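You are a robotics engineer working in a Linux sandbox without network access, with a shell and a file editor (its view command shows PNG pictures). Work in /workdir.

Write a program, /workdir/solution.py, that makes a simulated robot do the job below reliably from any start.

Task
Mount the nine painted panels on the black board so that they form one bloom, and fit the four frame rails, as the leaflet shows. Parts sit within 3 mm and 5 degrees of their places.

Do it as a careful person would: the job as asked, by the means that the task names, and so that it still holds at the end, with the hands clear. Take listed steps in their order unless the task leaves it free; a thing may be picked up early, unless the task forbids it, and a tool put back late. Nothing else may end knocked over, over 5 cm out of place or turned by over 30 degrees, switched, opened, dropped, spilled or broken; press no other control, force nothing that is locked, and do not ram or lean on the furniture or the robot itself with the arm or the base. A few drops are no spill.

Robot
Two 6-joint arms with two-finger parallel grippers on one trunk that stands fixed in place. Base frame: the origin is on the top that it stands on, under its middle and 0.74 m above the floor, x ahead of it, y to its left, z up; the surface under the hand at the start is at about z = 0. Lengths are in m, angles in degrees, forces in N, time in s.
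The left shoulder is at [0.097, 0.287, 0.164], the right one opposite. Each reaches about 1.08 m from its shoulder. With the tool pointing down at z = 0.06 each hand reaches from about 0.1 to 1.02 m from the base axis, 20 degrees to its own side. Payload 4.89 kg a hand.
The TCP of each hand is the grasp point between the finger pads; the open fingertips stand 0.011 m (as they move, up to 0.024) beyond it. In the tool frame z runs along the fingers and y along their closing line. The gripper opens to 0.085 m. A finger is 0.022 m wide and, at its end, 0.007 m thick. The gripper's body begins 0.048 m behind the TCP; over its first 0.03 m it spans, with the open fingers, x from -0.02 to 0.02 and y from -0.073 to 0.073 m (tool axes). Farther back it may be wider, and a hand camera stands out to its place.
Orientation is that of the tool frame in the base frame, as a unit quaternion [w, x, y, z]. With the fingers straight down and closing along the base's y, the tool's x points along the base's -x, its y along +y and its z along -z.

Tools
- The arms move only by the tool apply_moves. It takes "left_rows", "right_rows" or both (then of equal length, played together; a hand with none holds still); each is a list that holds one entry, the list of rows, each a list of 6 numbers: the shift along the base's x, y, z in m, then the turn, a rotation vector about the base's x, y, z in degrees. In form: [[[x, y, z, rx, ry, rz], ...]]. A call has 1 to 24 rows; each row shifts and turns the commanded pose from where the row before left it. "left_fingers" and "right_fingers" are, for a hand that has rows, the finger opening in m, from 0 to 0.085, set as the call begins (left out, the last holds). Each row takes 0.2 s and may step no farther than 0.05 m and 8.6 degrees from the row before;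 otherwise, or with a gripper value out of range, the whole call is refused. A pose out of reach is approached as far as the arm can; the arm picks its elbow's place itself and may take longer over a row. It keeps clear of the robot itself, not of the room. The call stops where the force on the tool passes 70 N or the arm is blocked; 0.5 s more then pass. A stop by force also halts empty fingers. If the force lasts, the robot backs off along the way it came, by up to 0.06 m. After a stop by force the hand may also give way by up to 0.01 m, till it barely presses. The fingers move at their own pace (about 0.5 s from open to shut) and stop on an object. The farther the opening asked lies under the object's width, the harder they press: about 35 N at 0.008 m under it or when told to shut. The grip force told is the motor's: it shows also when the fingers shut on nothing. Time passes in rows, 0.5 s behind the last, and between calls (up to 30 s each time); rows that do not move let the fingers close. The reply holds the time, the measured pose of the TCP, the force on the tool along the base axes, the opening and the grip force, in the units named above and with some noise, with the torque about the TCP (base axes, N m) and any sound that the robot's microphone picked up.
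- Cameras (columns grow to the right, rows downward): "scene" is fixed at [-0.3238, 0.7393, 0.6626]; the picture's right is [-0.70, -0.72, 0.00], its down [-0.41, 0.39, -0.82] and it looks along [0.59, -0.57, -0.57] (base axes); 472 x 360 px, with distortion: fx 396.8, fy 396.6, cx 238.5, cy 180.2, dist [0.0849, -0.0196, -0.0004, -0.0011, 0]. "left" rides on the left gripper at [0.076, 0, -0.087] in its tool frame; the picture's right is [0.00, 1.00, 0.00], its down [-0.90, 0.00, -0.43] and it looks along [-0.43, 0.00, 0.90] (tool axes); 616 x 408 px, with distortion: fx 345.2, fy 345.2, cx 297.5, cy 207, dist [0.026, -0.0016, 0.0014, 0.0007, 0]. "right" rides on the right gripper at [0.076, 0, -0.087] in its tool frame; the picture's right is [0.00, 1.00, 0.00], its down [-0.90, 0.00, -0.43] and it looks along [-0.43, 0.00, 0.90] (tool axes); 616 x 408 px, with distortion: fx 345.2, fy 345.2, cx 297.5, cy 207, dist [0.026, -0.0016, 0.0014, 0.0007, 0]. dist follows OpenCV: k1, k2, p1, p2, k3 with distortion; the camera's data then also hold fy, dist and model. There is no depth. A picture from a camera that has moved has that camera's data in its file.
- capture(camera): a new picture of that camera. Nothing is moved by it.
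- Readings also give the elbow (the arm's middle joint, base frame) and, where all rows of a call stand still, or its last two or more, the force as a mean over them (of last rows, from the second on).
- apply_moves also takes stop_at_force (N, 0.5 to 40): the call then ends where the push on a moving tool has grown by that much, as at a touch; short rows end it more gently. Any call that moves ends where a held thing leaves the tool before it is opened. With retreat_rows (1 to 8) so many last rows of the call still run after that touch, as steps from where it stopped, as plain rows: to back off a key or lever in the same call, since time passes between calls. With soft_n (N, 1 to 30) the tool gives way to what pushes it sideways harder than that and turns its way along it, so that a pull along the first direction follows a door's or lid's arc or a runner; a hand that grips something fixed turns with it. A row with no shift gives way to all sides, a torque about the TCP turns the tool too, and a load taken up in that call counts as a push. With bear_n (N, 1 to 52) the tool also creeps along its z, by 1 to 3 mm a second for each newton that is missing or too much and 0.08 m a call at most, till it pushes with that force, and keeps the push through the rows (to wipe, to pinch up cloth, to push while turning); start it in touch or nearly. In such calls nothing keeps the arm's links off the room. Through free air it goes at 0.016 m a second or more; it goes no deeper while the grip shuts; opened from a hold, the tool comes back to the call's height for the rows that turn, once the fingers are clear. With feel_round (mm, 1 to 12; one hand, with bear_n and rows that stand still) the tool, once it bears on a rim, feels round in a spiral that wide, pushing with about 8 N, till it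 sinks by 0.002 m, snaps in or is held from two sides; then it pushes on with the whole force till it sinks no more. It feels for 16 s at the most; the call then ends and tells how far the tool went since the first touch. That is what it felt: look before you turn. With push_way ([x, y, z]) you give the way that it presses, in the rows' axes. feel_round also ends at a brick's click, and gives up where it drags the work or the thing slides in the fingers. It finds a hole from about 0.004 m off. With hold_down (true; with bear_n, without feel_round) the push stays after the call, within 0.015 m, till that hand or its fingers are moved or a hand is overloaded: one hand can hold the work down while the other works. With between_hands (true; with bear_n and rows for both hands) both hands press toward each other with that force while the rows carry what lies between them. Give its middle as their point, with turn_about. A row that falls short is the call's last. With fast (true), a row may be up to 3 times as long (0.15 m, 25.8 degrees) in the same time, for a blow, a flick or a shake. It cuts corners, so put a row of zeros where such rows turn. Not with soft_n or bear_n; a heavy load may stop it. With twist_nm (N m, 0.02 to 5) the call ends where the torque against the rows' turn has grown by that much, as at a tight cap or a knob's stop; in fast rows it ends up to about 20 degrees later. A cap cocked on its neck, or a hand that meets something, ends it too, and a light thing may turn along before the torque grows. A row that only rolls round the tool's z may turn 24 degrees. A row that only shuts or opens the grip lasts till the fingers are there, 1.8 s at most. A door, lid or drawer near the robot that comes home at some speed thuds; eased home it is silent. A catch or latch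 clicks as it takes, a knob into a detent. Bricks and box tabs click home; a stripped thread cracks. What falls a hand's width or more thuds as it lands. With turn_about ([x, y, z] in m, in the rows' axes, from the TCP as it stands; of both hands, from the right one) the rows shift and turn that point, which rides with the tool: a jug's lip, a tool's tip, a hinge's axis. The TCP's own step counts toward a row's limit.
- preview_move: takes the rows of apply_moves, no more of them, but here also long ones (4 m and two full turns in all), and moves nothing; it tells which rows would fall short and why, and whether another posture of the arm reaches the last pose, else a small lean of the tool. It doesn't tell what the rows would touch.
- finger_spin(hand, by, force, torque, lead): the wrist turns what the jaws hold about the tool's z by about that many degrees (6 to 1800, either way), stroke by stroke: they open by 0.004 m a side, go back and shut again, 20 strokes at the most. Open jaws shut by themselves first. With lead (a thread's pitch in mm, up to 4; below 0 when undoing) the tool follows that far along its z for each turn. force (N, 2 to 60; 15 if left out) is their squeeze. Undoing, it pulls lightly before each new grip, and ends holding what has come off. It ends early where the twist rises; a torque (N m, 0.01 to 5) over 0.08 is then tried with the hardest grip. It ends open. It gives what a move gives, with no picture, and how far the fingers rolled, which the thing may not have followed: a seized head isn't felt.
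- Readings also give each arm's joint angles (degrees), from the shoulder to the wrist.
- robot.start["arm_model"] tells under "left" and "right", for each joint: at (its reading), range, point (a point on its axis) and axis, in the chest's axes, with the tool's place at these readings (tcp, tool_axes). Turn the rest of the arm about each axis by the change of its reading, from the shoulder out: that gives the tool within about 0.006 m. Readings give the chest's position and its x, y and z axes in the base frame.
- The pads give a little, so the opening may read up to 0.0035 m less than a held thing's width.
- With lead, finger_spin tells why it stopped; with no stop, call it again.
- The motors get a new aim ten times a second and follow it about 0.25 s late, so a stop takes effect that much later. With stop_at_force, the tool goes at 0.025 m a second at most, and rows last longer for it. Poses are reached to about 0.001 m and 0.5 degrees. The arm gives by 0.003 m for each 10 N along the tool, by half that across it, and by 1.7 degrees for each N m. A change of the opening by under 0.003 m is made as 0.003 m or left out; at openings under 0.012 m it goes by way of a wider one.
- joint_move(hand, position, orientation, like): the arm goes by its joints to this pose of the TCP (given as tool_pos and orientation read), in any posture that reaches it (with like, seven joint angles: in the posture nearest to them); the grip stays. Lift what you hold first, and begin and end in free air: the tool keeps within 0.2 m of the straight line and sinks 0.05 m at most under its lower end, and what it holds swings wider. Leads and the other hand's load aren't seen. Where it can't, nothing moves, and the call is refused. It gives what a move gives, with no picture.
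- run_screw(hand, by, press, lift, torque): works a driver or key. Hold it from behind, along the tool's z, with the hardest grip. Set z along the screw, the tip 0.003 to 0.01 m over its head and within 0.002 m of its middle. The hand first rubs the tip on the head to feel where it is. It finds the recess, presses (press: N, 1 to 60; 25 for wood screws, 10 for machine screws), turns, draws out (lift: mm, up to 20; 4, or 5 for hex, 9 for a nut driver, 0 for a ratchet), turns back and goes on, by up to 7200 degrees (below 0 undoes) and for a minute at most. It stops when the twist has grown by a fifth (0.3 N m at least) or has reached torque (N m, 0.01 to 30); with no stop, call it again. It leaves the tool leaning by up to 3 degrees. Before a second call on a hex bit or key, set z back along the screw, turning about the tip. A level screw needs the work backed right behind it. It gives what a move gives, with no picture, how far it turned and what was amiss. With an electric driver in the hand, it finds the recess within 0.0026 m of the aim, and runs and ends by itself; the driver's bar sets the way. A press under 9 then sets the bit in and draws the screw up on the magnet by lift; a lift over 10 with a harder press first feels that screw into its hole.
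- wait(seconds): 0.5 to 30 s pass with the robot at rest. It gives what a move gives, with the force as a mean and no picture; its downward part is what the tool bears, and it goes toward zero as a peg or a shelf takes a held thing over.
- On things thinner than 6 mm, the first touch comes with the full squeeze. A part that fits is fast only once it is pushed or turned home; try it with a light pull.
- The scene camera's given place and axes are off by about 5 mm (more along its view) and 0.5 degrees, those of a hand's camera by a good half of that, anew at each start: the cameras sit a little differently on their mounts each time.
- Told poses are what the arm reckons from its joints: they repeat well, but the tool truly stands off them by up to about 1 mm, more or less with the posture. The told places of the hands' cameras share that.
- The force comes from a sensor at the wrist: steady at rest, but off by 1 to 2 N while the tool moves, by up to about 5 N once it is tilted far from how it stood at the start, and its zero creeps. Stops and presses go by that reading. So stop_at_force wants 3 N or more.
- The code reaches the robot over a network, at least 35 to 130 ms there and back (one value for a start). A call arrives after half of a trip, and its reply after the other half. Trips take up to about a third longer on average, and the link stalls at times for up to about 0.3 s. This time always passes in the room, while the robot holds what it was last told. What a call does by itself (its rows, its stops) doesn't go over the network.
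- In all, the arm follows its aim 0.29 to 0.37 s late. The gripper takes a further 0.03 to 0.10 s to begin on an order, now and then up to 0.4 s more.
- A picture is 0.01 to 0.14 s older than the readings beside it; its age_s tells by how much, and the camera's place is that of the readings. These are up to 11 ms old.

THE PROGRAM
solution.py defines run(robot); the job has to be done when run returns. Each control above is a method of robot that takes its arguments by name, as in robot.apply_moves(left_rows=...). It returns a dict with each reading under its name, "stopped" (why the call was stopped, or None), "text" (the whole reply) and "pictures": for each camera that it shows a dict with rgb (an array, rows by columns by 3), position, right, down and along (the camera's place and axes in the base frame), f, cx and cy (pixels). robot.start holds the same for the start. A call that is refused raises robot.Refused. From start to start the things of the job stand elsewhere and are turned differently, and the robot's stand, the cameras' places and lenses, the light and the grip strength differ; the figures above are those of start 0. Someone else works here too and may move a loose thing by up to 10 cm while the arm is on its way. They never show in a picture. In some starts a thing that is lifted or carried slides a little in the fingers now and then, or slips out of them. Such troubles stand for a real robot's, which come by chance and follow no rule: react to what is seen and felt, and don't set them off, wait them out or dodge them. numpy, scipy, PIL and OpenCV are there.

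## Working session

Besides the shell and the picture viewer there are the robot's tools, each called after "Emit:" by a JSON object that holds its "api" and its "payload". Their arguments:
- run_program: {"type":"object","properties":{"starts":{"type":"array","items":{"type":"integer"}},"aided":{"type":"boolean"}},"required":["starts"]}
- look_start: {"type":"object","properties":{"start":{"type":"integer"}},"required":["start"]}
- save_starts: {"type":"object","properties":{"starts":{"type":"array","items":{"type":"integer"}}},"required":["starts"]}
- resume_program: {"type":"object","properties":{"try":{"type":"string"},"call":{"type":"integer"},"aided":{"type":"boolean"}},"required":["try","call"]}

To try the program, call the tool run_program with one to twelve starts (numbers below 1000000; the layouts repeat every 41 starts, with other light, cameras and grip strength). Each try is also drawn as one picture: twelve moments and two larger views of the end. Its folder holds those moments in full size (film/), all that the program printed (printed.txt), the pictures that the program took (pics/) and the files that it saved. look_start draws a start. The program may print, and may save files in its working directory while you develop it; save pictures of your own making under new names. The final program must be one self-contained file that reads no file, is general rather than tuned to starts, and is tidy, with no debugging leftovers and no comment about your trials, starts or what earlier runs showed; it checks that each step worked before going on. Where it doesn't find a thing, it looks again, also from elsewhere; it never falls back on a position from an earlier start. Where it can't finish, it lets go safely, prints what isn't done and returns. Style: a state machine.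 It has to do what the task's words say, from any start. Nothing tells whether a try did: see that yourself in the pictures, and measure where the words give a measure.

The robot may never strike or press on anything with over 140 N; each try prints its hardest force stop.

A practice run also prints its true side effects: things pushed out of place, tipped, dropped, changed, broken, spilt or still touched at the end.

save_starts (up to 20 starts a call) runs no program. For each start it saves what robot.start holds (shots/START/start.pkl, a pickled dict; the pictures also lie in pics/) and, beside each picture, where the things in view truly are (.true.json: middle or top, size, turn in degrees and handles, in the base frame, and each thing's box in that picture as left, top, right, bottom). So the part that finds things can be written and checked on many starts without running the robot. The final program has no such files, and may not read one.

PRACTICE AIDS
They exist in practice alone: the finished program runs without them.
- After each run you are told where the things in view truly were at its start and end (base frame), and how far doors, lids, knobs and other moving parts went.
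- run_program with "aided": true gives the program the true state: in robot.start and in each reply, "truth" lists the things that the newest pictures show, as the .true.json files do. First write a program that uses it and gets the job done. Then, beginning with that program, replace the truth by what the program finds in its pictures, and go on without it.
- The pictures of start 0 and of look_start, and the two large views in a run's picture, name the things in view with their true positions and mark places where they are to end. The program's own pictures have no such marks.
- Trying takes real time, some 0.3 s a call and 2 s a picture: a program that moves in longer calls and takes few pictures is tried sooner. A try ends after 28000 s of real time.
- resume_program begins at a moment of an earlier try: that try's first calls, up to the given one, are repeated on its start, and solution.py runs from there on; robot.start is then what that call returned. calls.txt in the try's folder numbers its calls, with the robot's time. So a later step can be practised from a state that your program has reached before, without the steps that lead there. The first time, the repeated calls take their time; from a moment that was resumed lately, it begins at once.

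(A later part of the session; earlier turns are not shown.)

```bash
cd /workdir && cat src/c_vision.py
```

```text
# ---------------------------------------------------------------- vision

def sample(image, pixels):
    """Image values at pixel positions of any shape; zero outside."""
    flat = np.asarray(pixels, np.float32).reshape(-1, 2)
    padded = np.pad(flat, ((0, -len(flat) % 1024 if len(flat) else 1024), (0, 0))).reshape(-1, 1024, 2)
    values = cv2.remap(image, padded, None, cv2.INTER_LINEAR)
    return values.reshape((-1,) + image.shape[2:])[:len(flat)].reshape(pixels.shape[:-1] + image.shape[2:])


def colour_features(rgb):
    """Log brightness and two axes of chromaticity, scaled so that one is a clear difference."""
    rgb = np.asarray(rgb, np.float32)
    red, green, blue = np.moveaxis(rgb, -1, 0)
    total = red + green + blue + 45
    return np.stack([np.log(total) / 0.3, (red - green) / total / 0.07,
                     (red + green - 2 * blue) / total / 0.13], -1).astype(np.float32)


def finger_solids(opening):
    """Pads and links of the fingers in the tool frame, as the hand camera sees them."""
    tip, inner = tip_reach(opening), opening / 2
    solids = []
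    for side in (-1, 1):
        slab = lambda x, ys, z: grid((-x, x), side * np.array(ys), (z,))
        solids += [Solid.around(np.vstack([slab(0.011, (inner, inner + 0.007), z) for z in (tip, tip - 0.0375)])),
                   Solid.around(np.vstack([slab(0.008, (inner + 0.007, inner + 0.0135), tip - 0.006),
                                           slab(0.008, (inner, inner + 0.016), tip - 0.04)])),
                   Solid.around(np.vstack([slab(0.015, (inner, inner + 0.014), tip - 0.037),
                                           slab(0.015, (inner + 0.02, inner + 0.034), tip - 0.044),
                                           slab(0.02, (0.008 + inner / 4, 0.07), -0.055)]))]
    return solids


class View:
    """One picture of a hand camera, undistorted, with the layers that the fitting reads."""

    def __init__(self, picture, arm, links=np.zeros((0, 2, 3)), link_radii=np.zeros(0)):
        self.arm = arm
        self.links, self.link_radii = links, link_radii
        self.told = camera_pose(picture)
        self.tool = self.told @ inverse(arm.mount)
        self.opening = arm.opening
        self.lens = np.array([[picture["f"], 0, picture["cx"]], [0, picture["fy"], picture["cy"]], [0, 0, 1]])
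        raw = np.asarray(picture["rgb"], np.float32)
        maps = cv2.initUndistortRectifyMap(self.lens, np.array(picture["dist"], float), None, self.lens,
                                           raw.shape[1::-1], cv2.CV_32FC1)
        self.rgb = cv2.remap(raw, *maps, cv2.INTER_CUBIC, borderMode=cv2.BORDER_REPLICATE).clip(0, 255)
        self.balance = np.ones(3, np.float32)
        self.clear = self.finger_mask()
        self.layers = {}

    @property
    def frame(self):
        return self.told @ self.arm.correction

    def project(self, points, frames=np.eye(4)):
        """Pixels of points that are given in one frame, or in each of a stack of frames."""
        matrices = (self.lens @ (inverse(self.frame) @ frames)[..., :3, :]).astype(np.float32)
        rays = np.float32(points) @ np.swapaxes(matrices[..., :3], -1, -2) + matrices[..., None, :, 3]
        return rays[..., :2] / np.maximum(rays[..., 2:], 1e-3)

    def finger_mask(self):
        """One where the picture shows the scene, zero on the fingers and the border."""
        mask = np.zeros(self.rgb.shape[:2], np.float32)
        mask[3:-3, 3:-3] = 1
        for solid in finger_solids(self.opening):
            outline = cv2.convexHull(self.project(solid.corners, self.tool)).round().astype(np.int32)
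            cv2.fillConvexPoly(mask, outline, 0)
            cv2.polylines(mask, [outline], True, 0, 7 if self.arm.board is not None else 25)
        return mask

    def table_colour(self):
        """Median colour of the bare table, or None where too little of it shows."""
        pixels = cv2.blur(self.rgb, (5, 5))[self.clear > 0][::7]
        features, table = colour_features(pixels), colour_features(TABLE_RGB)
        chosen = (norm(features[:, 1:] - table[1:]) < 1.0) & (np.abs(features[:, 0] - table[0]) < 2.0)
        if chosen.mean() < 0.15:
            return None
        middle = np.median(features[chosen], 0)
        return np.median(pixels[chosen & (norm((features - middle) * [0.5, 2, 2]) < 1)], 0)

    def layer(self, kind, blur):
        """Colour features, or strength and doubled direction of edges, blurred by about so many pixels."""
        level = int(np.clip(round(2 * np.log2(max(blur, 0.1))), -1, 8))
        if (kind, level) not in self.layers:
            sigma = 2 ** (level / 2)
            rgb = self.rgb * self.balance
            if kind == "colour":
                result = colour_features(cv2.GaussianBlur(rgb, (0, 0), sigma))
            else:
                soft = np.sqrt(cv2.GaussianBlur(rgb, (0, 0), 0.8) + 10)
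                dx, dy = (cv2.Sobel(soft, cv2.CV_32F, *order) / 8 for order in ((1, 0), (0, 1)))
                xx, yy, xy = dot(dx, dx), dot(dy, dy), dot(dx, dy)
                result = np.dstack([xx - yy, 2 * xy]) / (xx + yy + 0.25 ** 2)[..., None]
                result = cv2.GaussianBlur(result, (0, 0), sigma) * np.float32(np.hypot(1, sigma / 1.3))
            self.layers[kind, level] = result
        return self.layers[kind, level]

    def pixels_per_metre(self, point):
        return self.lens[0, 0] / norm(point - self.frame[:3, 3])

    def sees(self, points, solids=()):
        """Which points, given in the base frame, lie in the picture and are not hidden."""
        eye = self.frame[:3, 3]
        seen = sample(self.clear, self.project(points)) > 0.99
        seen[seen] = in_sight(np.broadcast_to(eye, points[seen].shape), points[seen], self.links, self.link_radii)
        for solid in solids:
            seen[seen] = ~solid.hides(points[seen], eye)
        return seen


def in_sight(eyes, points, links, radii):
    """Which lines of sight pass all the robot's links."""
    return (segment_distances(np.stack([eyes, points], 1), links) > radii).all(1)


def eyes_in(view, frames):
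    """The camera's place in each of a stack of frames."""
    return np.einsum("nji,nj->ni", frames[:, :3, :3], view.frame[:3, 3] - frames[:, :3, 3])


def facing(eyes, points, normals):
    return eyes @ normals.T > dot(points, normals)


def edge_weights(model, eyes):
    first, second = (facing(eyes, model.edge_points, model.edge_normals[:, i]) for i in (0, 1))
    return (first ^ second) + model.crease_weight * (first & second)


def unhidden(view, model, frame, others):
    """Which skin points and edge points no solid hides, be it the model's own or another."""
    solids = [solid.at(frame) for solid in model.solids] + list(others)
    eye = view.frame[:3, 3]
    result = []
    for points in (apply(frame, model.skin_points), apply(frame, model.edge_points)):
        hidden = [solid.hides(points, eye) for solid in solids]
        result.append(np.flatnonzero(~np.any(hidden, 0)))
    return result


def colour_match(view, model, frames, blur, chosen):
    """For each pose: likeness of the colours, correlation of the pattern, and the share in view."""
    points = model.skin_points[chosen]
    pixels = view.project(points, frames)
    weights = sample(view.clear, pixels) * facing(eyes_in(view, frames), points, model.skin_normals[chosen])
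    shown = weights.sum(1) / len(points)
    weights = (weights / (weights.sum(1, keepdims=True) + 1e-6))[..., None].astype(np.float32)
    scale = view.pixels_per_metre(frames[:, :3, 3].mean(0))
    seen = sample(view.layer("colour", blur * scale), pixels)
    wanted = model.skin_colours[np.abs(PAINT_BLURS - np.hypot(blur, 1 / scale)).argmin(), chosen]
    seen_mean, wanted_mean = (weights * seen).sum(1, keepdims=True), (weights * wanted).sum(1, keepdims=True)
    allowed = np.float32([1.5, 0.3, 0.3])
    misfit = seen - wanted - np.clip(seen_mean - wanted_mean, -allowed, allowed)
    closeness = 1 / (1 + dot(misfit, misfit))
    likeness = dot(weights[..., 0], closeness)
    if not model.patterned:
        return likeness, likeness, shown
    trust = weights[..., 0] * np.sqrt(closeness)
    seen, wanted = seen - seen_mean, wanted - wanted_mean
    products = [dot(trust, dot(a, b)) for a, b in ((seen, wanted), (seen, seen), (wanted, wanted))]
    return likeness, products[0] / np.sqrt((products[1] + 0.01) * (products[2] + 0.01)), shown


def edge_match(view, model, frames, blur, chosen):
    """For each pose: how well edges in the picture run along the model's, from -1 to about 1."""
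    points = model.edge_points[chosen]
    pixels = view.project(points, frames)
    ways = unit(view.project(points + 0.002 * model.edge_ways[chosen], frames) - pixels)
    weights = sample(view.clear, pixels) * edge_weights(model, eyes_in(view, frames))[:, chosen]
    seen = sample(view.layer("edge", blur * view.pixels_per_metre(frames[:, :3, 3].mean(0))), pixels)
    agreement = seen[..., 0] * (ways[..., 1] ** 2 - ways[..., 0] ** 2) - seen[..., 1] * 2 * ways[..., 0] * ways[..., 1]
    return dot(weights, np.minimum(agreement, 1)) / (weights.sum(1) + 2)


def match(view, model, frames, blur, chosen, least_shown=0.6):
    """Score, up to about one, of each pose of the model in the picture."""
    likeness, pattern, shown = colour_match(view, model, frames, blur, chosen[0])
    edges = edge_match(view, model, frames, blur, chosen[1])
    return (0.35 * likeness + 0.3 * pattern + 0.35 * edges) * np.minimum(1, shown / least_shown)


def thinned(indices, count):
    return np.random.default_rng(0).permutation(indices)[:count]


def nudged(frame, steps):
    """The pose moved by steps of (shift, turn), in its own axes."""
    return frame @ pose(steps[..., :3], steps[..., 3:])


def refine(view, model, frame, leeway, others=(), least_shown=0.6, blurs=(0.003, 0.0016, 0.0008), tries=100):
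    """Best pose near a guess, by sampling ever closer round it; leeway is per axis of the model."""
    random = np.random.default_rng(0)
    leeway = np.array(leeway, float)
    middle, scatter = np.zeros(6), np.diag(leeway ** 2)
    for blur in blurs:
        chosen = [thinned(indices, 140) for indices in unhidden(view, model, nudged(frame, middle), others)]
        if min(map(len, chosen)) < 8:
            return frame, 0.0
        scatter += np.diag(np.minimum(leeway, blur * np.r_[1, 1, 1, np.full(3, 50 / norm(model.half))]) ** 2) / 4
        for _ in range(4):
            steps = random.multivariate_normal(middle, scatter, tries, method="eigh")
            steps[0] = middle
            scores = match(view, model, nudged(frame, steps), blur, chosen, least_shown)
            order = np.argsort(0.004 * dot(steps, steps / (leeway ** 2 + 1e-12)) - scores)[:tries // 6]
            offsets = steps[order] - middle
            scatter = 0.25 * scatter + 0.75 * offsets.T @ offsets / len(order)
            middle = steps[order[:tries // 10]].mean(0)
    frame = nudged(frame, middle)
    return frame, float(match(view, model, frame[None], blurs[-1], chosen, least_shown)[0])


def measure_edges(view, model, frame, reach, others=()):
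    """Edges in the picture within reach (pixels) of the model's: model points, pixels, normals, weights."""
    chosen = unhidden(view, model, frame, others)[1]
    weights = edge_weights(model, eyes_in(view, frame[None]))[0, chosen]
    points = model.edge_points[chosen]
    pixels = view.project(points, frame)
    ways = unit(view.project(points + 0.002 * model.edge_ways[chosen], frame) - pixels)
    normals = ways[:, ::-1] * [1, -1]
    offsets = np.arange(-reach - 1, reach + 1.01, 0.25)
    spots = (pixels[:, None, None] + offsets[:, None, None] * normals[:, None, None]
             + np.arange(-2, 3)[:, None] * ways[:, None, None])
    profiles = sample(view.rgb, spots).mean(2)
    slopes = norm(profiles[:, 6:] - profiles[:, :-6])
    offsets = offsets[3:-3]
    best = (slopes * np.exp(-0.5 * (offsets / reach) ** 2))[:, 1:-1].argmax(1) + 1
    near = np.abs(np.arange(len(offsets)) - best[:, None]) <= 5
    strength = (slopes * near).max(1)
    peak = np.maximum(slopes - 0.6 * strength[:, None], 0) * near + 1e-9
    found = peak @ offsets / peak.sum(1)
    good = (weights > 0) & (strength > 7) & (np.abs(found) < reach - 0.4)
    good &= sample(view.clear, spots[:, ::4, 2]).min(1) > 0.99
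    weights = weights * np.minimum(1, strength / 30)
    return points[good], (pixels + found[:, None] * normals)[good], normals[good], weights[good]


def edge_misfit(view, camera, frame, edges):
    """Weighted distances, in pixels, from the model's edges to the measured ones."""
    points, pixels, normals, weights = edges
    rays = apply(inverse(camera) @ frame, points) @ view.lens.T
    return weights * dot(rays[:, :2] / rays[:, 2:] - pixels, normals)


def solve_robustly(misfit, leeway):
    """Parameters that minimise a misfit in pixels with outliers, each held loosely to zero."""
    def terms(values):
        errors = misfit(values * leeway)
        return np.r_[np.sign(errors) * np.sqrt(np.log1p((errors / 0.5) ** 2)), values]
    return least_squares(terms, np.zeros(len(leeway)), method="lm", max_nfev=25 * len(leeway)).x * leeway


def polish(view, model, frame, leeway, others=()):
    """The pose made exact on the edges of the picture."""
    steps = np.zeros(6)
    for reach in (3.0, 2.0):
        edges = measure_edges(view, model, nudged(frame, steps), reach, others)
        steps = solve_robustly(lambda s: edge_misfit(view, view.frame, nudged(frame, s), edges), np.array(leeway))
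    return nudged(frame, steps)


def search(view, model, places, turns=None, keep=3, least_shown=0.6):
    """Likely upright poses of the model, best first, with its origin at any of the places."""
    if turns is None:
        turns = np.arange(0, model.turn_range, model.turn_step)
    everything = np.arange(len(model.skin_points)), np.arange(len(model.edge_points))
    turned = pose(turn=turns[:, None] * UP)
    frames = np.tile(turned, (len(places), 1, 1))
    frames[:, :3, 3] = np.repeat(places, len(turns), 0)
    if not len(frames):
        return []
    likeness, _, shown = colour_match(view, model, frames, 0.003, thinned(everything[0], 14))
    frames = frames[np.argsort(-likeness * np.minimum(1, shown / least_shown))[:2500]]
    scores = match(view, model, frames, 0.003, [thinned(indices, 70) for indices in everything], least_shown)
    found = []
    while len(found) < keep and scores.max() > 0.3:
        best = frames[scores.argmax()]
        found.append(best)
        corners = np.diag(model.half * [1, 1, 0])
        scores[norm(apply(frames, corners) - apply(best, corners)).max(1) < 0.6 * model.half[:2].min() + 0.008] = 0
    return found


def slide_along(view, model, frame, others, least_shown):
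    """The pose of a long thing, shifted along its length to where its ends fit best."""
    steps = np.outer(np.arange(-0.06, 0.06, 0.0015), np.eye(6)[0])
    chosen = unhidden(view, model, frame, others)
    if min(map(len, chosen)) < 8:
        return frame
    return nudged(frame, steps[match(view, model, nudged(frame, steps), 0.0012, chosen, least_shown).argmax()])
```

```bash
cd /workdir && cat src/d_arm.py src/e_scene.py
```

```text
# ---------------------------------------------------------------- the arms

POINTING_DOWN = pose(turn=(0, 180, 0))
CAMERA_MOUNT = pose((0.076, 0, -0.087)) @ pose(turn=(0, -25.5, 0)) @ pose(turn=(0, 0, 90))
MAX_OPENING = 0.085
UPPER_ARM, FOREARM, WRIST_LINK, TOOL_LENGTH, SIDE_OFFSET = 0.425, 0.392, 0.1, 0.242, 0.134
JOINT_LOW = np.array([-165, -90, 12, -60, 15, -170])
JOINT_HIGH = np.array([165, 107, 161, 265, 165, 170])
# Capsules: base, shoulder, upper arm, elbow, forearm, two wrist links, gripper, knuckles, camera, fingers.
LINK_RADII = np.array([0.095, 0.09, 0.047, 0.064, 0.052, 0.044, 0.07, 0.044, 0.022, 0.016, 0.014])
FIRST_HAND_LINK = 5
PATH_STEP, PATH_TURN = 0.01, 1.85   # between the poses of a planned path; a row covers up to four
POST = np.array([[[0, 0, 0], [0, 0, 0.07]], [[-0.07, 0, 0.09], [0.04, 0, 0.09]], [[0, 0, 0.1], [-0.19, 0, 0.7]]])
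POST_RADII = np.array([0.045, 0.02, 0.03])


def tip_reach(opening):
    """How far the fingertips stand beyond the TCP; they swing out as they close."""
    return np.sqrt(0.05715 ** 2 - (opening / 2 - 0.0052) ** 2) - 0.0325


def hand_balls(opening):
    """The fingers, knuckles, body and camera as balls in the tool frame: middles and radii."""
    tip, inner = tip_reach(opening), opening / 2
    groups = [(grid((-0.0075, 0, 0.0075), (-inner - 0.0035, inner + 0.0035), (tip - 0.0035, tip - 0.011)), 0.0036),
              (grid((-0.004, 0.004), (-inner - 0.0097, inner + 0.0097), (tip - 0.0098, tip - 0.016)), 0.0038),
              (grid((-0.005, 0.005), (-inner - 0.0075, inner + 0.0075), (tip - 0.022, tip - 0.032)), 0.007),
              (grid((0,), (-inner - 0.012, inner + 0.012), (tip - 0.046,)), 0.014),
              (grid((0,), (-0.035 - inner * 0.45, 0, 0.035 + inner * 0.45), (-0.05, -0.075)), 0.021),
              (grid((0,), (0,), (-0.1, -0.14, -0.18)), 0.045),
              (grid((-0.05,), (0,), (-0.11,)), 0.025),
              (grid((0.08,), (0,), (-0.095,)), 0.024)]
    return np.vstack([g for g, _ in groups]), np.concatenate([np.full(len(g), r) for g, r in groups])


class Arm:
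    """One arm: its kinematics, its state as last read, and what the calibration found."""

    def __init__(self, name, start):
        self.name = name
        self.side = 1 if name == "left" else -1
        self.shoulder = np.array(start["arm_model"][name]["point"][0]) + start["chest position"]
        self.read(start)
        self.pose[:3, :3] = Rotation.from_matrix(np.transpose(start["arm_model"][name]["tool_axes"])).as_matrix()
        self.mount = inverse(self.pose) @ camera_pose(start["pictures"][name])
        self.correction = np.eye(4)     # from the camera's told pose to its true one
        self.board = None               # the board's pose as this arm measures it
        self.balance = np.ones(3)       # the camera's white balance

    def read(self, reply):
        self.pose = pose(reply[self.name + "_tool_pos"])
        self.pose[:3, :3] = Rotation.from_quat(np.roll(reply[self.name + "_orientation"], -1)).as_matrix()
        self.opening = reply[self.name + "_width"]
        self.squeeze = reply[self.name + "_grasp_force"]
        self.force = np.array(reply[self.name + "_contact_force"])

    def wrist_frame(self, places, fingers):
        """Heading of the arm's plane, its two level axes, and the direction of the wrist link."""
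        reach = places - TOOL_LENGTH * fingers - self.shoulder
        radius = np.maximum(norm(reach[:, :2]), SIDE_OFFSET + 1e-6)
        heading = np.arctan2(reach[:, 1], reach[:, 0]) + self.side * np.arcsin(SIDE_OFFSET / radius)
        outward = np.c_[np.cos(heading), np.sin(heading), np.zeros(len(heading))]
        across = np.cross(UP, outward)
        return heading, outward, across, unit(np.cross(fingers, across))

    def solve(self, tools, opening=MAX_OPENING):
        """Joint angles and link capsules for a stack of tool poses."""
        places, closing, fingers = tools[:, :3, 3], tools[:, :3, 1], tools[:, :3, 2]
        heading, outward, across, link = self.wrist_frame(places, fingers)
        wrist = places - TOOL_LENGTH * fingers
        hinge = wrist - WRIST_LINK * link
        out, up = dot(hinge - self.shoulder, outward), hinge[:, 2] - self.shoulder[2]
        bend = np.arccos(np.clip((out ** 2 + up ** 2 - UPPER_ARM ** 2 - FOREARM ** 2)
                                 / (2 * UPPER_ARM * FOREARM), -1, 1))
        lift = np.arctan2(out, up) - np.arctan2(FOREARM * np.sin(bend), UPPER_ARM + FOREARM * np.cos(bend))
        ahead = -tools[:, :3, 0]
        joints = np.degrees(np.c_[-self.side * heading, lift, bend,
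                                  lift + bend + np.arctan2(link[:, 2], dot(link, outward)),
                                  np.arccos(np.clip(-self.side * dot(fingers, across), -1, 1)),
                                  self.side * np.arctan2(dot(ahead, np.cross(link, fingers)), dot(ahead, link))])
        shoulder = np.broadcast_to(self.shoulder, places.shape)
        elbow = shoulder + UPPER_ARM * (np.sin(lift)[:, None] * outward + np.cos(lift)[:, None] * UP)
        inward = -self.side * across
        knuckles, camera = places - 0.06 * fingers, (tools @ CAMERA_MOUNT)[:, :3, 3]
        ends = [(shoulder * [1, 1, 0], shoulder), (shoulder, shoulder + 0.142 * inward),
                (shoulder + 0.138 * inward, elbow + 0.138 * inward), (elbow, elbow + 0.138 * inward),
                (elbow, hinge - SIDE_OFFSET * inward), (hinge - SIDE_OFFSET * inward, hinge),
                (hinge + 0.008 * link, wrist), (wrist - 0.024 * fingers, places - 0.08 * fingers),
                (knuckles - 0.05 * closing, knuckles + 0.05 * closing), (camera, camera),
                (places - opening / 2 * closing, places + opening / 2 * closing)]
        return joints, np.array(ends).transpose(2, 0, 1, 3)

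    def links(self, tool=None):
        return self.solve((self.pose if tool is None else tool)[None])[1][0]

    def room(self, tools, other_links=None, opening=MAX_OPENING):
        """For each tool pose, the gap to the robot itself; -1 where a joint is out of range."""
        joints, links = self.solve(tools, opening)
        hand = slice(FIRST_HAND_LINK, None)
        pairs = [(hand, links[:, :3], LINK_RADII[:3]), (slice(1, None), POST, POST_RADII)]
        if other_links is not None:
            pairs.append((slice(1, None), other_links, LINK_RADII))
        gaps = [(segment_distances(links[:, mine], theirs) - LINK_RADII[mine, None] - radii).min((1, 2))
                for mine, theirs, radii in pairs]
        in_range = ((joints > JOINT_LOW) & (joints < JOINT_HIGH)).all(1)
        return np.where(in_range, np.min(gaps, 0), -1.0)

    def gap_to(self, tools, other_links):
        """For each tool pose, the gap to the other arm."""
        gaps = segment_distances(self.solve(tools)[1], other_links) - LINK_RADII[:, None] - LINK_RADII
        return gaps.min((1, 2))

    def clearance(self, tools, solids, opening, load=None):
        """For each tool pose, the gap from the hand, wrist and load (points in the tool frame) to the solids."""
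        middles, radii = hand_balls(opening)
        if load is not None:
            middles, radii = np.vstack([middles, load]), np.r_[radii, np.zeros(len(load))]
        wrist = self.solve(tools)[1][:, 4:8].reshape(len(tools), -1, 3)
        points = np.concatenate([apply(tools, middles), wrist], 1)
        radii = np.r_[radii, np.full(wrist.shape[1], 0.058)]
        gaps = np.full(len(tools), 1.0)
        low, high = points.min((0, 1)) - 0.1, points.max((0, 1)) + 0.1
        for solid in solids:
            if (solid.corners.max(0) > low).all() and (solid.corners.min(0) < high).all():
                gaps = np.minimum(gaps, (solid.distance(points) - radii).min(1))
        return gaps

    def leg(self, start, end, curved=False):
        """Tool poses along a line, or an arc round the base; the wrist rolls within its range."""
        rolls = self.solve(np.array([start, end]))[0][:, 5]
        offsets = np.array([start[:3, 3], end[:3, 3]]) - self.shoulder
        radii, bearings = norm(offsets[:, :2]), np.arctan2(offsets[:, 1], offsets[:, 0])

        def along(count):
            share = np.linspace(0, 1, count + 1)[:, None]
            blend = lambda a, b: a + share * (b - a)
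            places = blend(*offsets)
            if curved:
                places[:, :2] = blend(*radii) * np.c_[np.cos(blend(*bearings)), np.sin(blend(*bearings))]
            places += self.shoulder
            fingers = unit(blend(start[:3, 2], end[:3, 2]))
            link = self.wrist_frame(places, fingers)[3]
            roll = np.radians(self.side * blend(*rolls))
            back = -(np.cos(roll) * link + np.sin(roll) * np.cross(link, fingers))
            tools = pose(places)
            tools[:, :3, :3] = np.stack([back, np.cross(fingers, back), fingers], -1)
            return tools

        rough = along(12)
        shifts, turns = gap_between(rough[:-1], rough[1:])
        return along(max(1, int(np.ceil(12 * max(shifts.max() / PATH_STEP, turns.max() / PATH_TURN)))))[1:]

    def station(self, bearing, radius, height, roll=0.0):
        """Tool pose that points down at a place given round the arm's base; bearings count outward."""
        bearing = np.radians(self.side * bearing)
        place = self.shoulder * [1, 1, 0] + [radius * np.cos(bearing), radius * np.sin(bearing), height]
        heading = np.degrees(self.wrist_frame(place[None], -UP[None])[0][0])
        return flat_pose(*place, heading + roll) @ POINTING_DOWN


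def line(start, end, step=PATH_STEP):
    """Tool poses along a straight line with the shortest turn."""
    shift, turn = end[:3, 3] - start[:3, 3], turn_between(start, end)
    count = max(1, int(np.ceil(max(norm(shift) / step, norm(turn) / (PATH_TURN + 0.2)))))
    share = np.arange(1, count + 1)[:, None] / count
    tools = pose(turn=share * turn) @ start
    tools[:, :3, 3] = start[:3, 3] + share * shift
    return tools


def rows_along(start, tools):
    before = np.concatenate([start[None], tools[:-1]])
    return np.c_[tools[:, :3, 3] - before[:, :3, 3], turn_between(before, tools)].tolist()


def camera_pose(picture):
    frame = pose(picture["position"])
    frame[:3, :3] = Rotation.from_matrix(np.c_[picture["right"], picture["down"], picture["along"]]).as_matrix()
    return frame


# ---------------------------------------------------------------- what lies where

TABLE = Solid.box((-1, 2), (-2, 2), (-0.1, 0))
TALLEST = LEAFLET_HEIGHT + 0.01
TABLE_PLACES = grid(spread(-0.06, 0.8, 0.006), spread(-0.7, 1.15, 0.006), (0,))
FOUND, STILL_THERE = 0.68, 0.58         # scores of a match


@dataclass(eq=False)
class Seat:
    """A part's place, in the board frame."""
    name: str
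    model: Model
    places: list            # more than one where the part fits either way round
    entry: float            # how far above its seat the part meets its block or pins
    step: int               # seats of a lower step are filled first
    part: "Thing" = None
    tries: int = 0


@dataclass(eq=False)
class Thing:
    model: Model
    frame: np.ndarray = None            # where it was last seen
    missing: bool = True
    detail: float = 0.0                 # pixels a metre in the picture that placed it
    tumbled: bool = False               # it may lie at any height and tilt

    def solids(self):
        return [] if self.frame is None else [solid.at(self.frame) for solid in self.model.solids]

    def points(self, frame=None):
        return apply(self.frame if frame is None else frame, self.model.edge_points)

    def note(self, frame, view):
        self.frame, self.missing, self.detail = frame, False, view.pixels_per_metre(frame[:3, 3])


def kit_seats():
    """The seats in the leaflet's order. Corners go first and the middle last, to leave room for the fingers."""
    panels, short_rail, long_rail = kit_models()
    seats = []
    for (row, column), model in panels.items():
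        place = pose((ROWS[row][0], COLUMNS[column][0], BOARD_TOP + PANEL_HEIGHT / 2))
        seats.append(Seat(model.name, model, [place], BLOCK_TOP - BOARD_TOP, (row == 1) + (column == 1)))
    height = BOARD_TOP + RAIL_HEIGHT / 2
    for name, side in (("left", 1), ("right", -1)):
        places = [flat_pose(0, side * PINS[1], height, yaw) for yaw in (0, 180)]
        seats.append(Seat(name + " short rail", short_rail, places, PIN_TOP - BOARD_TOP, 3))
    for name, side in (("far", 1), ("near", -1)):
        places = [flat_pose(side * PINS[0], 0, height, yaw) for yaw in (90, -90)]
        seats.append(Seat(name + " long rail", long_rail, places, PIN_TOP - BOARD_TOP - RAIL_HEIGHT / 2, 4))
    return seats


def leeway_for(model, shift, lift=0.0):
    """Leeway that lets the ends of a model move about as far as its middle."""
    swing = np.degrees(np.array([lift, lift, 0.8 * shift]) / np.r_[model.half[1::-1], norm(model.half[:2])])
    return np.r_[shift, shift, lift, np.minimum(swing, 12)]


class Scene:
    """The board, the parts and the things in the way, as the pictures have shown them."""

    def __init__(self):
        self.seats = kit_seats()
        self.parts = [Thing(seat.model) for seat in self.seats]
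        self.board, self.leaflet, self.clock = Thing(board_model()), Thing(leaflet_model()), Thing(clock_model())
        self.held = None

    def loose(self):
        mounted = [seat.part for seat in self.seats]
        return [part for part in self.parts if part not in mounted and part is not self.held]

    def solids(self, *left_out):
        things = [self.board, self.leaflet, self.clock] + self.parts
        return [solid for thing in things if thing not in left_out for solid in thing.solids()]

    def obstacles(self, *left_out):
        """The solids, the table, and the space over ground that has not been looked at."""
        if self.leaflet.missing:
            unknown = Solid.box((-1, 2), (-2, 2), (0, TALLEST))
        else:
            unknown = Solid.box((0.2, 1), (-2, -0.46), (0, TALLEST)).at(self.board.frame)
        return self.solids(self.held, *left_out) + [TABLE, unknown]

    def set_board(self, frame):
        self.board.frame = frame
        for seat in self.seats:
            if seat.part is not None:
                seat.part.frame = frame @ seat.places[0]

    def observe(self, view):
        """Brings the scene up to date with a picture."""
        if self.board.missing:
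            self.find_fixture(view, self.board, self.likely_places(view, self.board.model, 0.004, 150))
        if self.board.missing:
            return
        offsets = TABLE_PLACES - self.board.frame[:3, 3]
        if self.leaflet.missing:
            behind = (offsets[:, 0] > 0.2) & (np.abs(offsets[:, 1]) < 0.3)
            self.find_fixture(view, self.leaflet, TABLE_PLACES[behind][::2], np.arange(-30.0, 31, 3))
        if self.clock.missing:
            self.find_fixture(view, self.clock, TABLE_PLACES[view.sees(TABLE_PLACES) & (norm(offsets) > 0.2)])
        for part in self.loose():
            if part.frame is not None:
                self.follow(view, part)
        self.find_parts(view, [part for part in self.loose() if part.missing])

    def likely_places(self, view, model, blur, count):
        """Places for the origin of a model where the picture has the colour of its middle."""
        middle = norm(model.skin_points[:, :2]) < 0.014
        height = model.skin_points[middle, 2].mean()
        rest = 0 if model is self.board.model else model.half[2]
        tops = TABLE_PLACES + (rest + height) * UP
        tops = tops[(norm(tops - view.frame[:3, 3]) < 0.65) & view.sees(tops, self.leaflet.solids())]
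        if not len(tops):
            return tops
        seen = sample(view.layer("colour", blur * view.pixels_per_metre(tops.mean(0))), view.project(tops))
        difference = norm((seen - model.skin_colours[-1, middle].mean(0)) * [0.4, 1, 1])
        return tops[np.argsort(difference)[:count]] - height * UP

    def find_fixture(self, view, thing, places, turns=None):
        fits = [refine(view, thing.model, frame, leeway_for(thing.model, 0.005), self.solids(thing))
                for frame in search(view, thing.model, places, turns)]
        frame, score = max(fits, key=lambda fit: fit[1], default=(None, 0))
        if score > FOUND:
            thing.note(frame, view)

    def shown(self, view, part, frame=None):
        """The share of a part's top that the picture must show."""
        points = apply(part.frame if frame is None else frame, part.model.skin_points)
        return view.sees(points, self.solids(part)).mean()

    def follow(self, view, part):
        """Checks that a part is still where it was, and places it better if this picture is closer."""
        detail = view.pixels_per_metre(part.frame[:3, 3])
        if detail < 600 or self.shown(view, part) < 0.65:
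            return
        leeway = leeway_for(part.model, 0.003, 0.002 if part.tumbled else 0)
        frame, score = refine(view, part.model, part.frame, leeway, self.solids(part))
        if score < STILL_THERE:
            part.missing = True
        elif part.missing or detail > 0.8 * part.detail:
            part.note(frame, view)

    def find_parts(self, view, wanted):
        """Searches the picture for missing parts; the best fit takes a place."""
        others = self.solids(*wanted)
        fits = []
        for model in dict.fromkeys(part.model for part in wanted):
            places = self.likely_places(view, model, 0.008 if model.patterned else 0.003, 600)
            for frame in search(view, model, places, keep=3 if model.patterned else 8, least_shown=0.85):
                fits.append((*self.fit(view, model, frame, others), model))
        for frame, score, model in sorted(fits, key=lambda fit: -fit[1]):
            kin = [part for part in wanted if part.model is model and part.missing]
            if score > FOUND and kin and self.is_vacant(model, frame):
                shift = lambda part: np.inf if part.frame is None else norm(part.frame[:3, 3] - frame[:3, 3])
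                min(kin, key=shift).note(frame, view)

    def fit(self, view, model, frame, others):
        leeway = leeway_for(model, 0.004)
        if not model.patterned:
            frame, _ = refine(view, model, frame, leeway, others, blurs=(0.003, 0.0016))
            frame, leeway = slide_along(view, model, frame, others, 0.85), leeway / 2
        return refine(view, model, frame, leeway, others, least_shown=0.85)

    def is_vacant(self, model, frame):
        """Whether a part could lie there without being inside something that is known."""
        inner = apply(frame, model.skin_points * [0.8, 0.6, 0])
        things = [thing for thing in [self.board, self.leaflet] + self.parts if not thing.missing]
        return all(solid.distance(inner).min() > 0 for thing in things for solid in thing.solids())
```

```bash
cd /workdir && cat src/f_motion.py src/g_grasps.py
```

```text
# ---------------------------------------------------------------- moving and looking

CARRY_HEIGHT = 0.044                    # of a carried part's underside
PARK_BEARINGS = (5, 40, 75, 110)
ROOM, CLEARANCE = 0.004, 0.004          # to the robot itself, and to things, on the way


class Setback(Exception):
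    """A step did not go as planned."""


def at_height(frame, height):
    return shifted(frame, (height - frame[2, 3]) * UP)


def viewpoints(target, distances, slants, yaws):
    """Tool poses from which the hand camera looks at the target, at a slant from straight down."""
    distance, slant, yaw = grid(distances, slants, yaws).T
    tools = pose(turn=yaw[:, None] * UP) @ pose(turn=np.outer(25.5 - slant, (0, 1, 0))) @ POINTING_DOWN
    cameras = tools @ CAMERA_MOUNT
    return shifted(tools, target - distance[:, None] * cameras[:, :3, 2] - cameras[:, :3, 3]), slant


class Hands:
    """Moves the arms clear of each other and of the scene, and takes their pictures."""

    def __init__(self, robot, scene):
        self.robot, self.scene = robot, scene
        self.arms = [Arm(name, robot.start) for name in ("left", "right")]

    def other(self, arm):
        return self.arms[arm is self.arms[0]]

    def parks(self, arm):
        return [arm.station(bearing, 0.29, 0.38) for bearing in PARK_BEARINGS]

    def play(self, arm, rows, opening=None, **options):
        """Plays rows; tells why they were stopped, if they were."""
        if opening is not None:
            options[arm.name + "_fingers"] = float(np.clip(opening, 0, MAX_OPENING))
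        for first in range(0, len(rows), 24):
            reply = self.robot.apply_moves(**{arm.name + "_rows": [rows[first:first + 24]]}, **options)
            for each in self.arms:
                each.read(reply)
            if reply["stopped"]:
                return reply["stopped"]
        return None

    def set_fingers(self, arm, opening):
        self.play(arm, [[0.0] * 6] * 4, opening)

    def rows_for(self, arm, legs, pace):
        """Rows along the legs of a path, with a pause at each corner and a rest at the end."""
        rows, start = [], arm.pose
        for leg in legs:
            leg = np.concatenate([line(a, b, PATH_STEP * 1.1) for a, b in zip([start, *leg], leg)])
            rows += rows_along(start, leg[::-pace][::-1]) + [[0.0] * 6]
            start = leg[-1]
        return rows + [[0.0] * 6]

    def follow(self, arm, legs, opening=None, pace=4):
        stopped = self.play(arm, self.rows_for(arm, legs, pace), opening)
        shift, turn = gap_between(arm.pose, legs[-1][-1])
        if stopped or shift > 0.004 or turn > 2:
            raise Setback(f"the {arm.name} arm did not get through: {stopped or 'out of reach'}")

    def move_straight(self, arm, target, opening=None):
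        self.follow(arm, [line(arm.pose, target)], opening, 3)

    def feel_towards(self, arm, target, force, step=0.004):
        """Goes slowly in a line; tells whether something was met on the way."""
        return self.play(arm, rows_along(arm.pose, line(arm.pose, target, step)), stop_at_force=force) is not None

    def in_reach(self, arm, legs):
        """The robot's own word on whether it can go along these legs."""
        share = 24 // len(legs)
        tools = np.concatenate([leg[::-int(np.ceil(len(leg) / share))][::-1] for leg in legs])
        reply = self.robot.preview_move(**{arm.name + "_rows": [rows_along(arm.pose, tools)]})
        return "every row is in reach" in reply["text"]

    def routes(self, arm, start, end):
        """Ways of going up or down, across, and up or down again, each as a list of legs."""
        low, high = sorted((start[2, 3], end[2, 3]))
        levels = np.array([0.09, 0.16, 0.24, 0.33, 0.42])
        between, above = levels[(levels > low + 0.02) & (levels < high - 0.02)], levels[levels > high + 0.01]
        bearing = np.mean([np.degrees(np.arctan2(*(tool[:2, 3] - arm.shoulder[:2])[::-1])) for tool in (start, end)])
        roll = arm.solve(np.array([start, end]))[0][:, 5].mean()
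        for detour, height in itertools.product((False, True), [high, *between[::-1], *[low][:int(high > low + 0.02)], *above]):
            first, last = at_height(start, height), at_height(end, height)
            stops = [first, *[arm.station(arm.side * bearing, 0.42, height, arm.side * roll)][:detour], last]
            for curved in (False, True):
                across = [arm.leg(a, b, curved) for a, b in zip(stops, stops[1:])]
                yield ([line(start, first)] * int(abs(height - start[2, 3]) > 0.001) + across
                       + [line(last, end)] * int(abs(height - end[2, 3]) > 0.001))

    def route(self, arm, start, end, other_tool, opening, load=None):
        """The first way that is clear, or no tighter than its own ends are."""
        links, obstacles = self.other(arm).links(other_tool), self.scene.obstacles()
        ends = np.array([start, end])
        least_room = np.clip(arm.room(ends, links, opening).min() - 0.002, -0.015, ROOM)
        least_clearance = min(CLEARANCE, arm.clearance(ends, obstacles, opening, load).min() - 0.001)
        for legs in self.routes(arm, start, end):
            tools = np.concatenate(legs)
            if (arm.room(tools[::-2], links, opening).min() > least_room
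                    and arm.clearance(tools, obstacles, opening, load).min() > least_clearance):
                return legs
        return None

    def way_for(self, arm, tools, opening):
        """The legs, maybe none, that park the other arm so that this one can go through the poses; else None."""
        other = self.other(arm)
        stops = [arm.pose, *tools]
        parks = [other.pose] + self.parks(other)
        gaps = np.array([arm.gap_to(np.array(tools), other.links(park)).min() for park in parks])
        for park in (parks[index] for index in np.argsort(-np.minimum(gaps, 0.035).round(2), kind="stable")):
            if all(self.route(arm, a, b, park, opening) for a, b in zip(stops, stops[1:])):
                legs = [] if park is other.pose else self.route(other, other.pose, park, arm.pose, other.opening)
                if legs is not None:
                    return legs
        return None

    def make_way(self, arm, tools, opening):
        legs = self.way_for(arm, tools, opening)
        if legs:
            self.follow(self.other(arm), legs)
        return legs is not None

    def travel(self, arm, target, opening=None, load=None):
        span = max(arm.opening, opening or 0)
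        legs = self.route(arm, arm.pose, target, self.other(arm).pose, span, load)
        if not legs and self.make_way(arm, [target], span):
            legs = self.route(arm, arm.pose, target, self.other(arm).pose, span, load)
        if not legs:
            raise Setback(f"no clear way for the {arm.name} arm")
        self.follow(arm, legs, opening, 4 if load is None else 3)

    def park(self, arm):
        self.travel(arm, self.parks(arm)[0], MAX_OPENING)

    def look(self, arm):
        links = np.concatenate([arm.links()[:4], self.other(arm).links(), POST])
        radii = 0.8 * np.r_[LINK_RADII[:4], LINK_RADII, POST_RADII]
        view = View(self.robot.capture(camera=arm.name)["pictures"][arm.name], arm, links, radii)
        table = view.table_colour()
        if table is not None:
            arm.balance = TABLE_RGB / table
        view.balance = np.float32(arm.balance)
        return view

    def free_viewpoints(self, arm, target, distances, slants):
        """Reachable tool poses with a clear sight of the target, and their slants."""
        tools, slants = viewpoints(target, distances, slants, np.arange(-180.0, 180, 30))
        eyes = (tools @ CAMERA_MOUNT)[:, :3, 3]
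        sights = np.stack([eyes, np.broadcast_to(target, eyes.shape)], 1)[:, None]
        free = (segment_distances(sights, arm.solve(tools)[1][:, :4])[:, 0] > LINK_RADII[:4]).all(1)
        free &= (arm.room(tools) > 0.015) & (arm.clearance(tools, self.scene.obstacles(), MAX_OPENING) > 0.02)
        free &= np.max([arm.gap_to(tools, self.other(arm).links(park)) for park in self.parks(self.other(arm))], 0) > 0.03
        for solid in self.scene.leaflet.solids():
            free &= ~solid.hides(eyes, target)
        return tools[free], slants[free]

    def go_and_look(self, options):
        """The picture from the first of the (arm, tool pose) options that can be reached."""
        for arm, tool in options[:8]:
            if self.make_way(arm, [tool], MAX_OPENING):
                self.travel(arm, tool, MAX_OPENING)
                return self.look(arm)
        return None

    def look_at(self, target, distance, earlier=()):
        """A picture of a place on the table, if possible from another side than the earlier ones."""
        options = []
        for arm in self.arms:
            tools, slants = self.free_viewpoints(arm, target, distance * np.array([1, 1.2]), (0.0, 12.0, 25.5))
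            for tool, slant in zip(tools, slants):
                shift, turn = gap_between(arm.pose, tool)
                cost = slant / 25 + shift / 0.5 + turn / 200 + 4 * norm(tool[:3, 3] - target) / distance
                cost += sum(3 * np.exp(-gap_between(view.tool, tool)[0] / 0.08 - gap_between(view.tool, tool)[1] / 90)
                            for view in earlier)
                options.append((cost, arm, tool))
        return self.go_and_look([option[1:] for option in sorted(options, key=lambda option: option[0])])

    def calibrate(self, arm):
        """Finds how the hand camera truly sits, and where the board is for this arm, from views of the board."""
        board = self.scene.board
        spots = apply(board.frame, grid((-0.04, 0.04), (-0.05, 0.05), (BOARD_TOP,)))
        found = [self.free_viewpoints(arm, spot, (0.2, 0.27), (10.0, 25.5, 38.0)) for spot in spots]
        tools, slants = (np.concatenate(column) for column in zip(*found))
        measured = []
        for tool in in_touring_order(arm, varied(tools, np.abs(slants - 25.5) / 40, 6)):
            view = self.go_and_look([(arm, tool)])
            if view is not None:
                others = self.scene.solids(board)
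                frame, score = refine(view, board.model, board.frame, leeway_for(board.model, 0.004, 0.001), others)
                if score > STILL_THERE:
                    frame = polish(view, board.model, frame, leeway_for(board.model, 0.002, 0.002), others)
                    measured.append((view, measure_edges(view, board.model, frame, 2.0, others)))
        if len(measured) < 3:
            return []
        misfit = lambda s: np.concatenate([edge_misfit(view, nudged(view.frame, s[:6]), nudged(board.frame, s[6:]), edges)
                                           for view, edges in measured])
        steps = solve_robustly(misfit, np.array([0.003] * 3 + [0.35] * 3 + [0.005, 0.005, 0, 0, 0, 1]))
        arm.correction, arm.board = nudged(arm.correction, steps[:6]), nudged(board.frame, steps[6:])
        self.scene.set_board(arm.board)
        return [view for view, _ in measured]


def varied(tools, costs, count):
    """So many of the poses, cheap and unlike one another in place and turn."""
    traits = np.c_[tools[:, :3, 3] / 0.08, tools[:, :3, 0]]
    chosen, novelty = [], np.full(len(tools), 9.0)
    for _ in range(min(count, len(tools))):
        chosen.append((novelty - costs).argmax())
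        novelty = np.minimum(novelty, norm(traits - traits[chosen[-1]]))
    return tools[chosen]


def in_touring_order(arm, tools):
    return tools[np.argsort(arm.solve(tools)[0][:, 5])] if len(tools) else tools


# ---------------------------------------------------------------- choosing grasps

HOVER = 0.075                           # how far over a grasp the hand stops to look
FINGER_PLAYS = (0.011, 0.007, 0.004)    # each side, on the way down to a part
RELEASE_PLAY = 0.002
EARLY_RELEASES = (0.0, 0.003, 0.0055)   # above the seat, where neighbours leave the fingers no room
TILTS = range(-50, 51, 10)


@dataclass(eq=False)
class Grasp:
    tool: np.ndarray                    # in the part's frame
    width: float
    cost: float


@dataclass(eq=False)
class Transfer:
    """One move of one part: to its seat, or to a spot on the table."""
    arm: Arm
    part: Thing
    grasp: Grasp
    opening: float                      # of the fingers on the way down
    way_out: np.ndarray                 # level shift that takes the part from under an overhang
    goal: np.ndarray                    # in the board frame if there is a seat
    seat: Seat = None
    release: float = 0.0


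def grasps_of(model):
    """Grasps from above, tilted about the closing line. They cost more if the camera sees neither end."""
    if model.patterned:
        sides, overlaps, offsets = (0, 90, 180, 270), (0.0145, 0.011), (0, 0.007, -0.007)
    else:
        sides, overlaps, offsets = (0, 180), (0.0145, 0.0095), 0.011 * np.arange(-7, 8)
    grasps = []
    for side, overlap, offset, tilt in itertools.product(sides, overlaps, offsets, TILTS):
        length, width = 2 * model.half[:2][::1 if side % 180 == 0 else -1]
        tool = pose(turn=(0, tilt, 0)) @ POINTING_DOWN
        grip = np.array([offset, 0, model.half[2] - overlap / 3])
        to_tip = (2 * overlap / 3 - 0.011 * abs(tool[0, 2])) / -tool[2, 2]
        tool = shifted(tool, grip + (to_tip - tip_reach(width)) * tool[:3, 2])
        ends = apply(inverse(tool @ CAMERA_MOUNT), grid((-length / 2, length / 2), (0,), model.half[2:]))
        unseen = np.abs(ends[:, 1] / ends[:, 2]).min() > 0.55
        cost = abs(tilt) / 10 + (overlaps[0] - overlap) / 0.006 + 7 * abs(offset) / length + 4 * unseen
        grasps.append(Grasp(pose(turn=side * UP) @ tool, width, cost))
    return grasps


def tightness(gaps):
    """A cost for small gaps between the capsules, which stand a little proud of the robot."""
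    return np.where(gaps > -0.004, np.maximum(0, 0.012 - gaps) / 0.004, np.inf)


class Planner:
    """Decides which arm takes a part, how, and by way of which spot on the table if one grasp won't do."""

    def __init__(self, hands, scene):
        self.hands, self.scene = hands, scene
        self.grasps = {model: grasps_of(model) for model in dict.fromkeys(seat.model for seat in scene.seats)}
        self.refused = []               # (arm, tool pose) that the robot has turned down
        self.cut_off = []               # (arm, tool pose) with no clear way to it at present

    def strain(self, arm, tools):
        """A cost for coming down on each pose: near the arm's limits or the other arm; infinite out of reach."""
        hovers, other = shifted(tools, HOVER * UP), self.hands.other(arm)
        joints = arm.solve(tools)[0]
        room = np.minimum(arm.room(tools), arm.room(hovers))
        costs = np.maximum(0, 45 - joints[:, 2]) / 15 + np.maximum(0, np.abs(joints[:, 5]) - 140) / 20 + tightness(room)
        for shunned_arm, shunned in self.refused + self.cut_off:
            shift, turn = gap_between(shunned, tools)
            costs[(shift < 0.02) & (turn < 7) & (shunned_arm is arm)] = np.inf
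        good = np.isfinite(costs)
        if good.any():
            costs[good] += np.min([0.5 * index + tightness(arm.gap_to(hovers[good], other.links(park)) / 3)
                                   for index, park in enumerate(self.hands.parks(other))], 0)
        return costs

    def fits(self, arm, tool, openings, obstacles, margin):
        """Whether the hand can come straight down to a pose and work its fingers there."""
        tools = shifted(np.tile(tool, (7, 1, 1)), np.outer((0, 0.004, 0.009, 0.016, 0.028, 0.045, HOVER), UP))
        return all(arm.clearance(tools, obstacles, opening).min() > margin for opening in openings)

    def pick(self, arm, part, grasp, ignored=()):
        """The finger opening and the way out for a grasp of a part where it lies, or None."""
        tool, obstacles = part.frame @ grasp.tool, self.scene.obstacles(part, *ignored)
        for play in FINGER_PLAYS:
            opening = min(grasp.width + 2 * play, MAX_OPENING)
            if self.fits(arm, tool, (opening, grasp.width), obstacles, 0.0018):
                way_out = self.way_out(arm, part, grasp, obstacles)
                return None if way_out is None else (opening, way_out)
        return None

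    def way_out(self, arm, part, grasp, obstacles):
        overhangs = self.scene.clock.solids()[:1]
        is_free = lambda shift: all(solid.distance(part.points() + shift + rise * UP).min() > 0.003
                                    for solid in overhangs for rise in np.arange(0.005, 0.045, 0.005))
        if is_free(np.zeros(3)):
            return np.zeros(3)
        start = shifted(part.frame @ grasp.tool, 0.002 * UP)
        load = apply(inverse(grasp.tool), part.model.edge_points)
        for length in (0.006, 0.012, 0.018, 0.025, 0.035, 0.05, 0.07, 0.1):
            for shift in filter(is_free, circle(length, 0, 24)):
                end = shifted(start, shift)
                tools = np.concatenate([line(start, end, 0.004), line(end, shifted(end, 0.03 * UP), 0.005)])
                if arm.clearance(tools, obstacles, grasp.width, load).min() > 0.0015 and np.isfinite(tightness(arm.room(tools))).all():
                    return shift
        return None

    def release_at(self, arm, part, grasp, frame):
        """How far above its seat the part has to be let go, or None if the hand has no room there."""
        obstacles = self.scene.obstacles(part)
        for release in EARLY_RELEASES:
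            tool = shifted(frame @ grasp.tool, release * UP)
            if self.fits(arm, tool, (grasp.width + 2 * RELEASE_PLAY, grasp.width), obstacles, 0.0003):
                return release
        return None

    def ranked(self, arm, model, frames):
        """Costs of all grasps at all of the part's poses; infinite where the arm can't reach."""
        grasps = self.grasps[model]
        costs = np.array([grasp.cost for grasp in grasps])
        for frame in frames:
            costs = costs + self.strain(arm, frame @ np.array([grasp.tool for grasp in grasps]))
        return costs

    def direct(self, part, seat, ignored=(), dearest=np.inf):
        """The cheapest transfer of a part to a seat in one grasp, with its cost."""
        options = []
        for arm, place in itertools.product(self.hands.arms, seat.places):
            if arm.board is not None:
                frame = self.scene.board.frame @ place
                effort = sum(norm(f[:2, 3] - arm.shoulder[:2]) for f in (frame, part.frame))
                costs = self.ranked(arm, part.model, (part.frame, frame)) + effort + gap_between(part.frame, frame)[1] / 300
                options += [(cost, arm, place, grasp) for cost, grasp in zip(costs, self.grasps[part.model])]
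        best = None, dearest
        for cost, arm, place, grasp in sorted(options, key=lambda option: option[0]):
            if cost >= best[1]:
                break
            release = self.release_at(arm, part, grasp, self.scene.board.frame @ place)
            pick = None if release is None else self.pick(arm, part, grasp, ignored)
            if pick is not None:
                cost += release / 0.011 + (grasp.width + 2 * FINGER_PLAYS[0] - pick[0]) / 0.014 + norm(pick[1]) / 0.02
                if cost < best[1]:
                    best = Transfer(arm, part, grasp, *pick, place, seat, release), cost
        return best

    def spots(self, part, near):
        """Poses on the table, round the board, with room for a part and the fingers; nearest first."""
        middle = self.scene.board.frame[:3, 3]
        places = grid(np.arange(0.14, 0.52, 0.03), middle[1] + np.arange(-0.36, 0.48, 0.03), (part.model.half[2],))
        places = places[np.argsort(norm(places - near))]
        yaws = np.arange(0, part.model.turn_range, 30.0)
        outline = part.model.edge_points[::3]
        solids = self.scene.obstacles(part)
        solids = [solid for solid in solids if solid is not TABLE]
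        for place in places:
            frames = flat_pose(*place, yaws)
            points = apply(frames, np.vstack([outline, outline + 0.025 * UP]))
            gaps = np.min([solid.distance(points).min(1) for solid in solids], 0)
            bases = np.min([norm(points[..., :2] - arm.shoulder[:2]).min(1) for arm in self.hands.arms], 0)
            yield from frames[(gaps > 0.03) & (bases > 0.15)]

    def by_way_of_table(self, part, seat=None, near=None, shunned=None):
        """A transfer to a free spot from which the part can go to its seat, with the cost of both moves."""
        grasps = self.grasps[part.model]
        picks = {}
        for arm in self.hands.arms:
            costs = self.ranked(arm, part.model, [part.frame])
            for index in np.argsort(costs)[:np.isfinite(costs).sum()]:
                pick = self.pick(arm, part, grasps[index])
                if pick is not None:
                    picks[arm, index] = costs[index], pick
                if sum(key[0] is arm for key in picks) >= 24:
                    break
        best = None, np.inf
        if not picks:
            return best
        onward = self.onward_grasps(part, seat)
        near = (part.frame[:3, 3] + self.scene.board.frame[:3, 3]) / 2 if near is None else near
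        for count, frame in enumerate(self.spots(part, near)):
            if best[0] is not None and count > 150:
                break
            if shunned is not None and norm(frame[:3, 3] - shunned) < 0.06:
                continue
            there = self.cheapest(frame, grasps, {key: cost for key, (cost, _) in picks.items()})
            cost = there[1] + self.cheapest(frame, grasps, onward)[1] + norm(frame[:3, 3] - near) / 0.15
            if cost < best[1] and self.release_at(there[0][0], part, grasps[there[0][1]], frame) == 0:
                arm, index = there[0]
                best = Transfer(arm, part, grasps[index], *picks[arm, index][1], frame), cost
        return best

    def onward_grasps(self, part, seat):
        """Costs, by arm and grasp, of the grasps that would do at the seat."""
        grasps, result = self.grasps[part.model], {}
        for arm, place in itertools.product(self.hands.arms, seat.places):
            if arm.board is not None:
                frame = self.scene.board.frame @ place
                costs = self.ranked(arm, part.model, [frame])
                order = np.argsort(costs)[:np.isfinite(costs).sum()]
                usable = (index for index in order if self.release_at(arm, part, grasps[index], frame) is not None)
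                for index in itertools.islice(usable, 12):
                    result[arm, index] = min(costs[index], result.get((arm, index), np.inf))
        return result

    def cheapest(self, frame, grasps, costs):
        """Of the (arm, grasp index) keys, the cheapest that reaches a part at this pose, with its cost."""
        best = None, np.inf
        for arm in self.hands.arms:
            keys = [key for key in costs if key[0] is arm]
            if keys:
                tools = frame @ np.array([grasps[index].tool for _, index in keys])
                totals = [costs[key] for key in keys] + self.strain(arm, tools)
                if totals.min() < best[1]:
                    best = keys[totals.argmin()], totals.min()
        return best

    def hovers(self, transfer):
        goal = transfer.goal if transfer.seat is None else self.scene.board.frame @ transfer.goal
        return shifted(np.array([transfer.part.frame, goal]) @ transfer.grasp.tool, HOVER * UP)

    def plan(self, part, seat):
        """The best next transfer to which there is a clear way, or None."""
        self.cut_off = []
        for _ in range(12):
            transfer = self.best_transfer(part, seat)
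            if transfer is None or self.hands.way_for(transfer.arm, self.hovers(transfer), transfer.opening) is not None:
                return transfer
            hovers = self.hovers(transfer)
            gets_to_part = self.hands.way_for(transfer.arm, hovers[:1], transfer.opening) is not None
            self.cut_off.append((transfer.arm, shifted(hovers[int(gets_to_part)], -HOVER * UP)))
        return None

    def best_transfer(self, part, seat):
        """The next transfer that brings a part towards its seat, be it of a neighbour that is in the way."""
        transfer, cost = self.direct(part, seat)
        if cost > 7:
            relay, relay_cost = self.by_way_of_table(part, seat)
            if relay_cost + 4 < cost:
                transfer = relay
        if transfer is not None:
            return transfer
        gap = lambda other: min(solid.distance(other.points()).min() for solid in part.solids())
        seat_gap = lambda other: norm(other.points() - (self.scene.board.frame @ seat.places[0])[:3, 3]).min() - 0.04
        neighbours = [other for other in self.scene.loose() if other is not part and not other.missing]
        for other in sorted(neighbours, key=lambda other: min(gap(other), seat_gap(other))):
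            if min(gap(other), seat_gap(other)) < 0.04:
                its_seat = next(each for each in self.scene.seats if each.model is other.model and each.part is None)
                transfer, _ = self.by_way_of_table(other, its_seat, other.frame[:3, 3], other.frame[:3, 3])
                if transfer is not None:
                    return transfer
        return None
```

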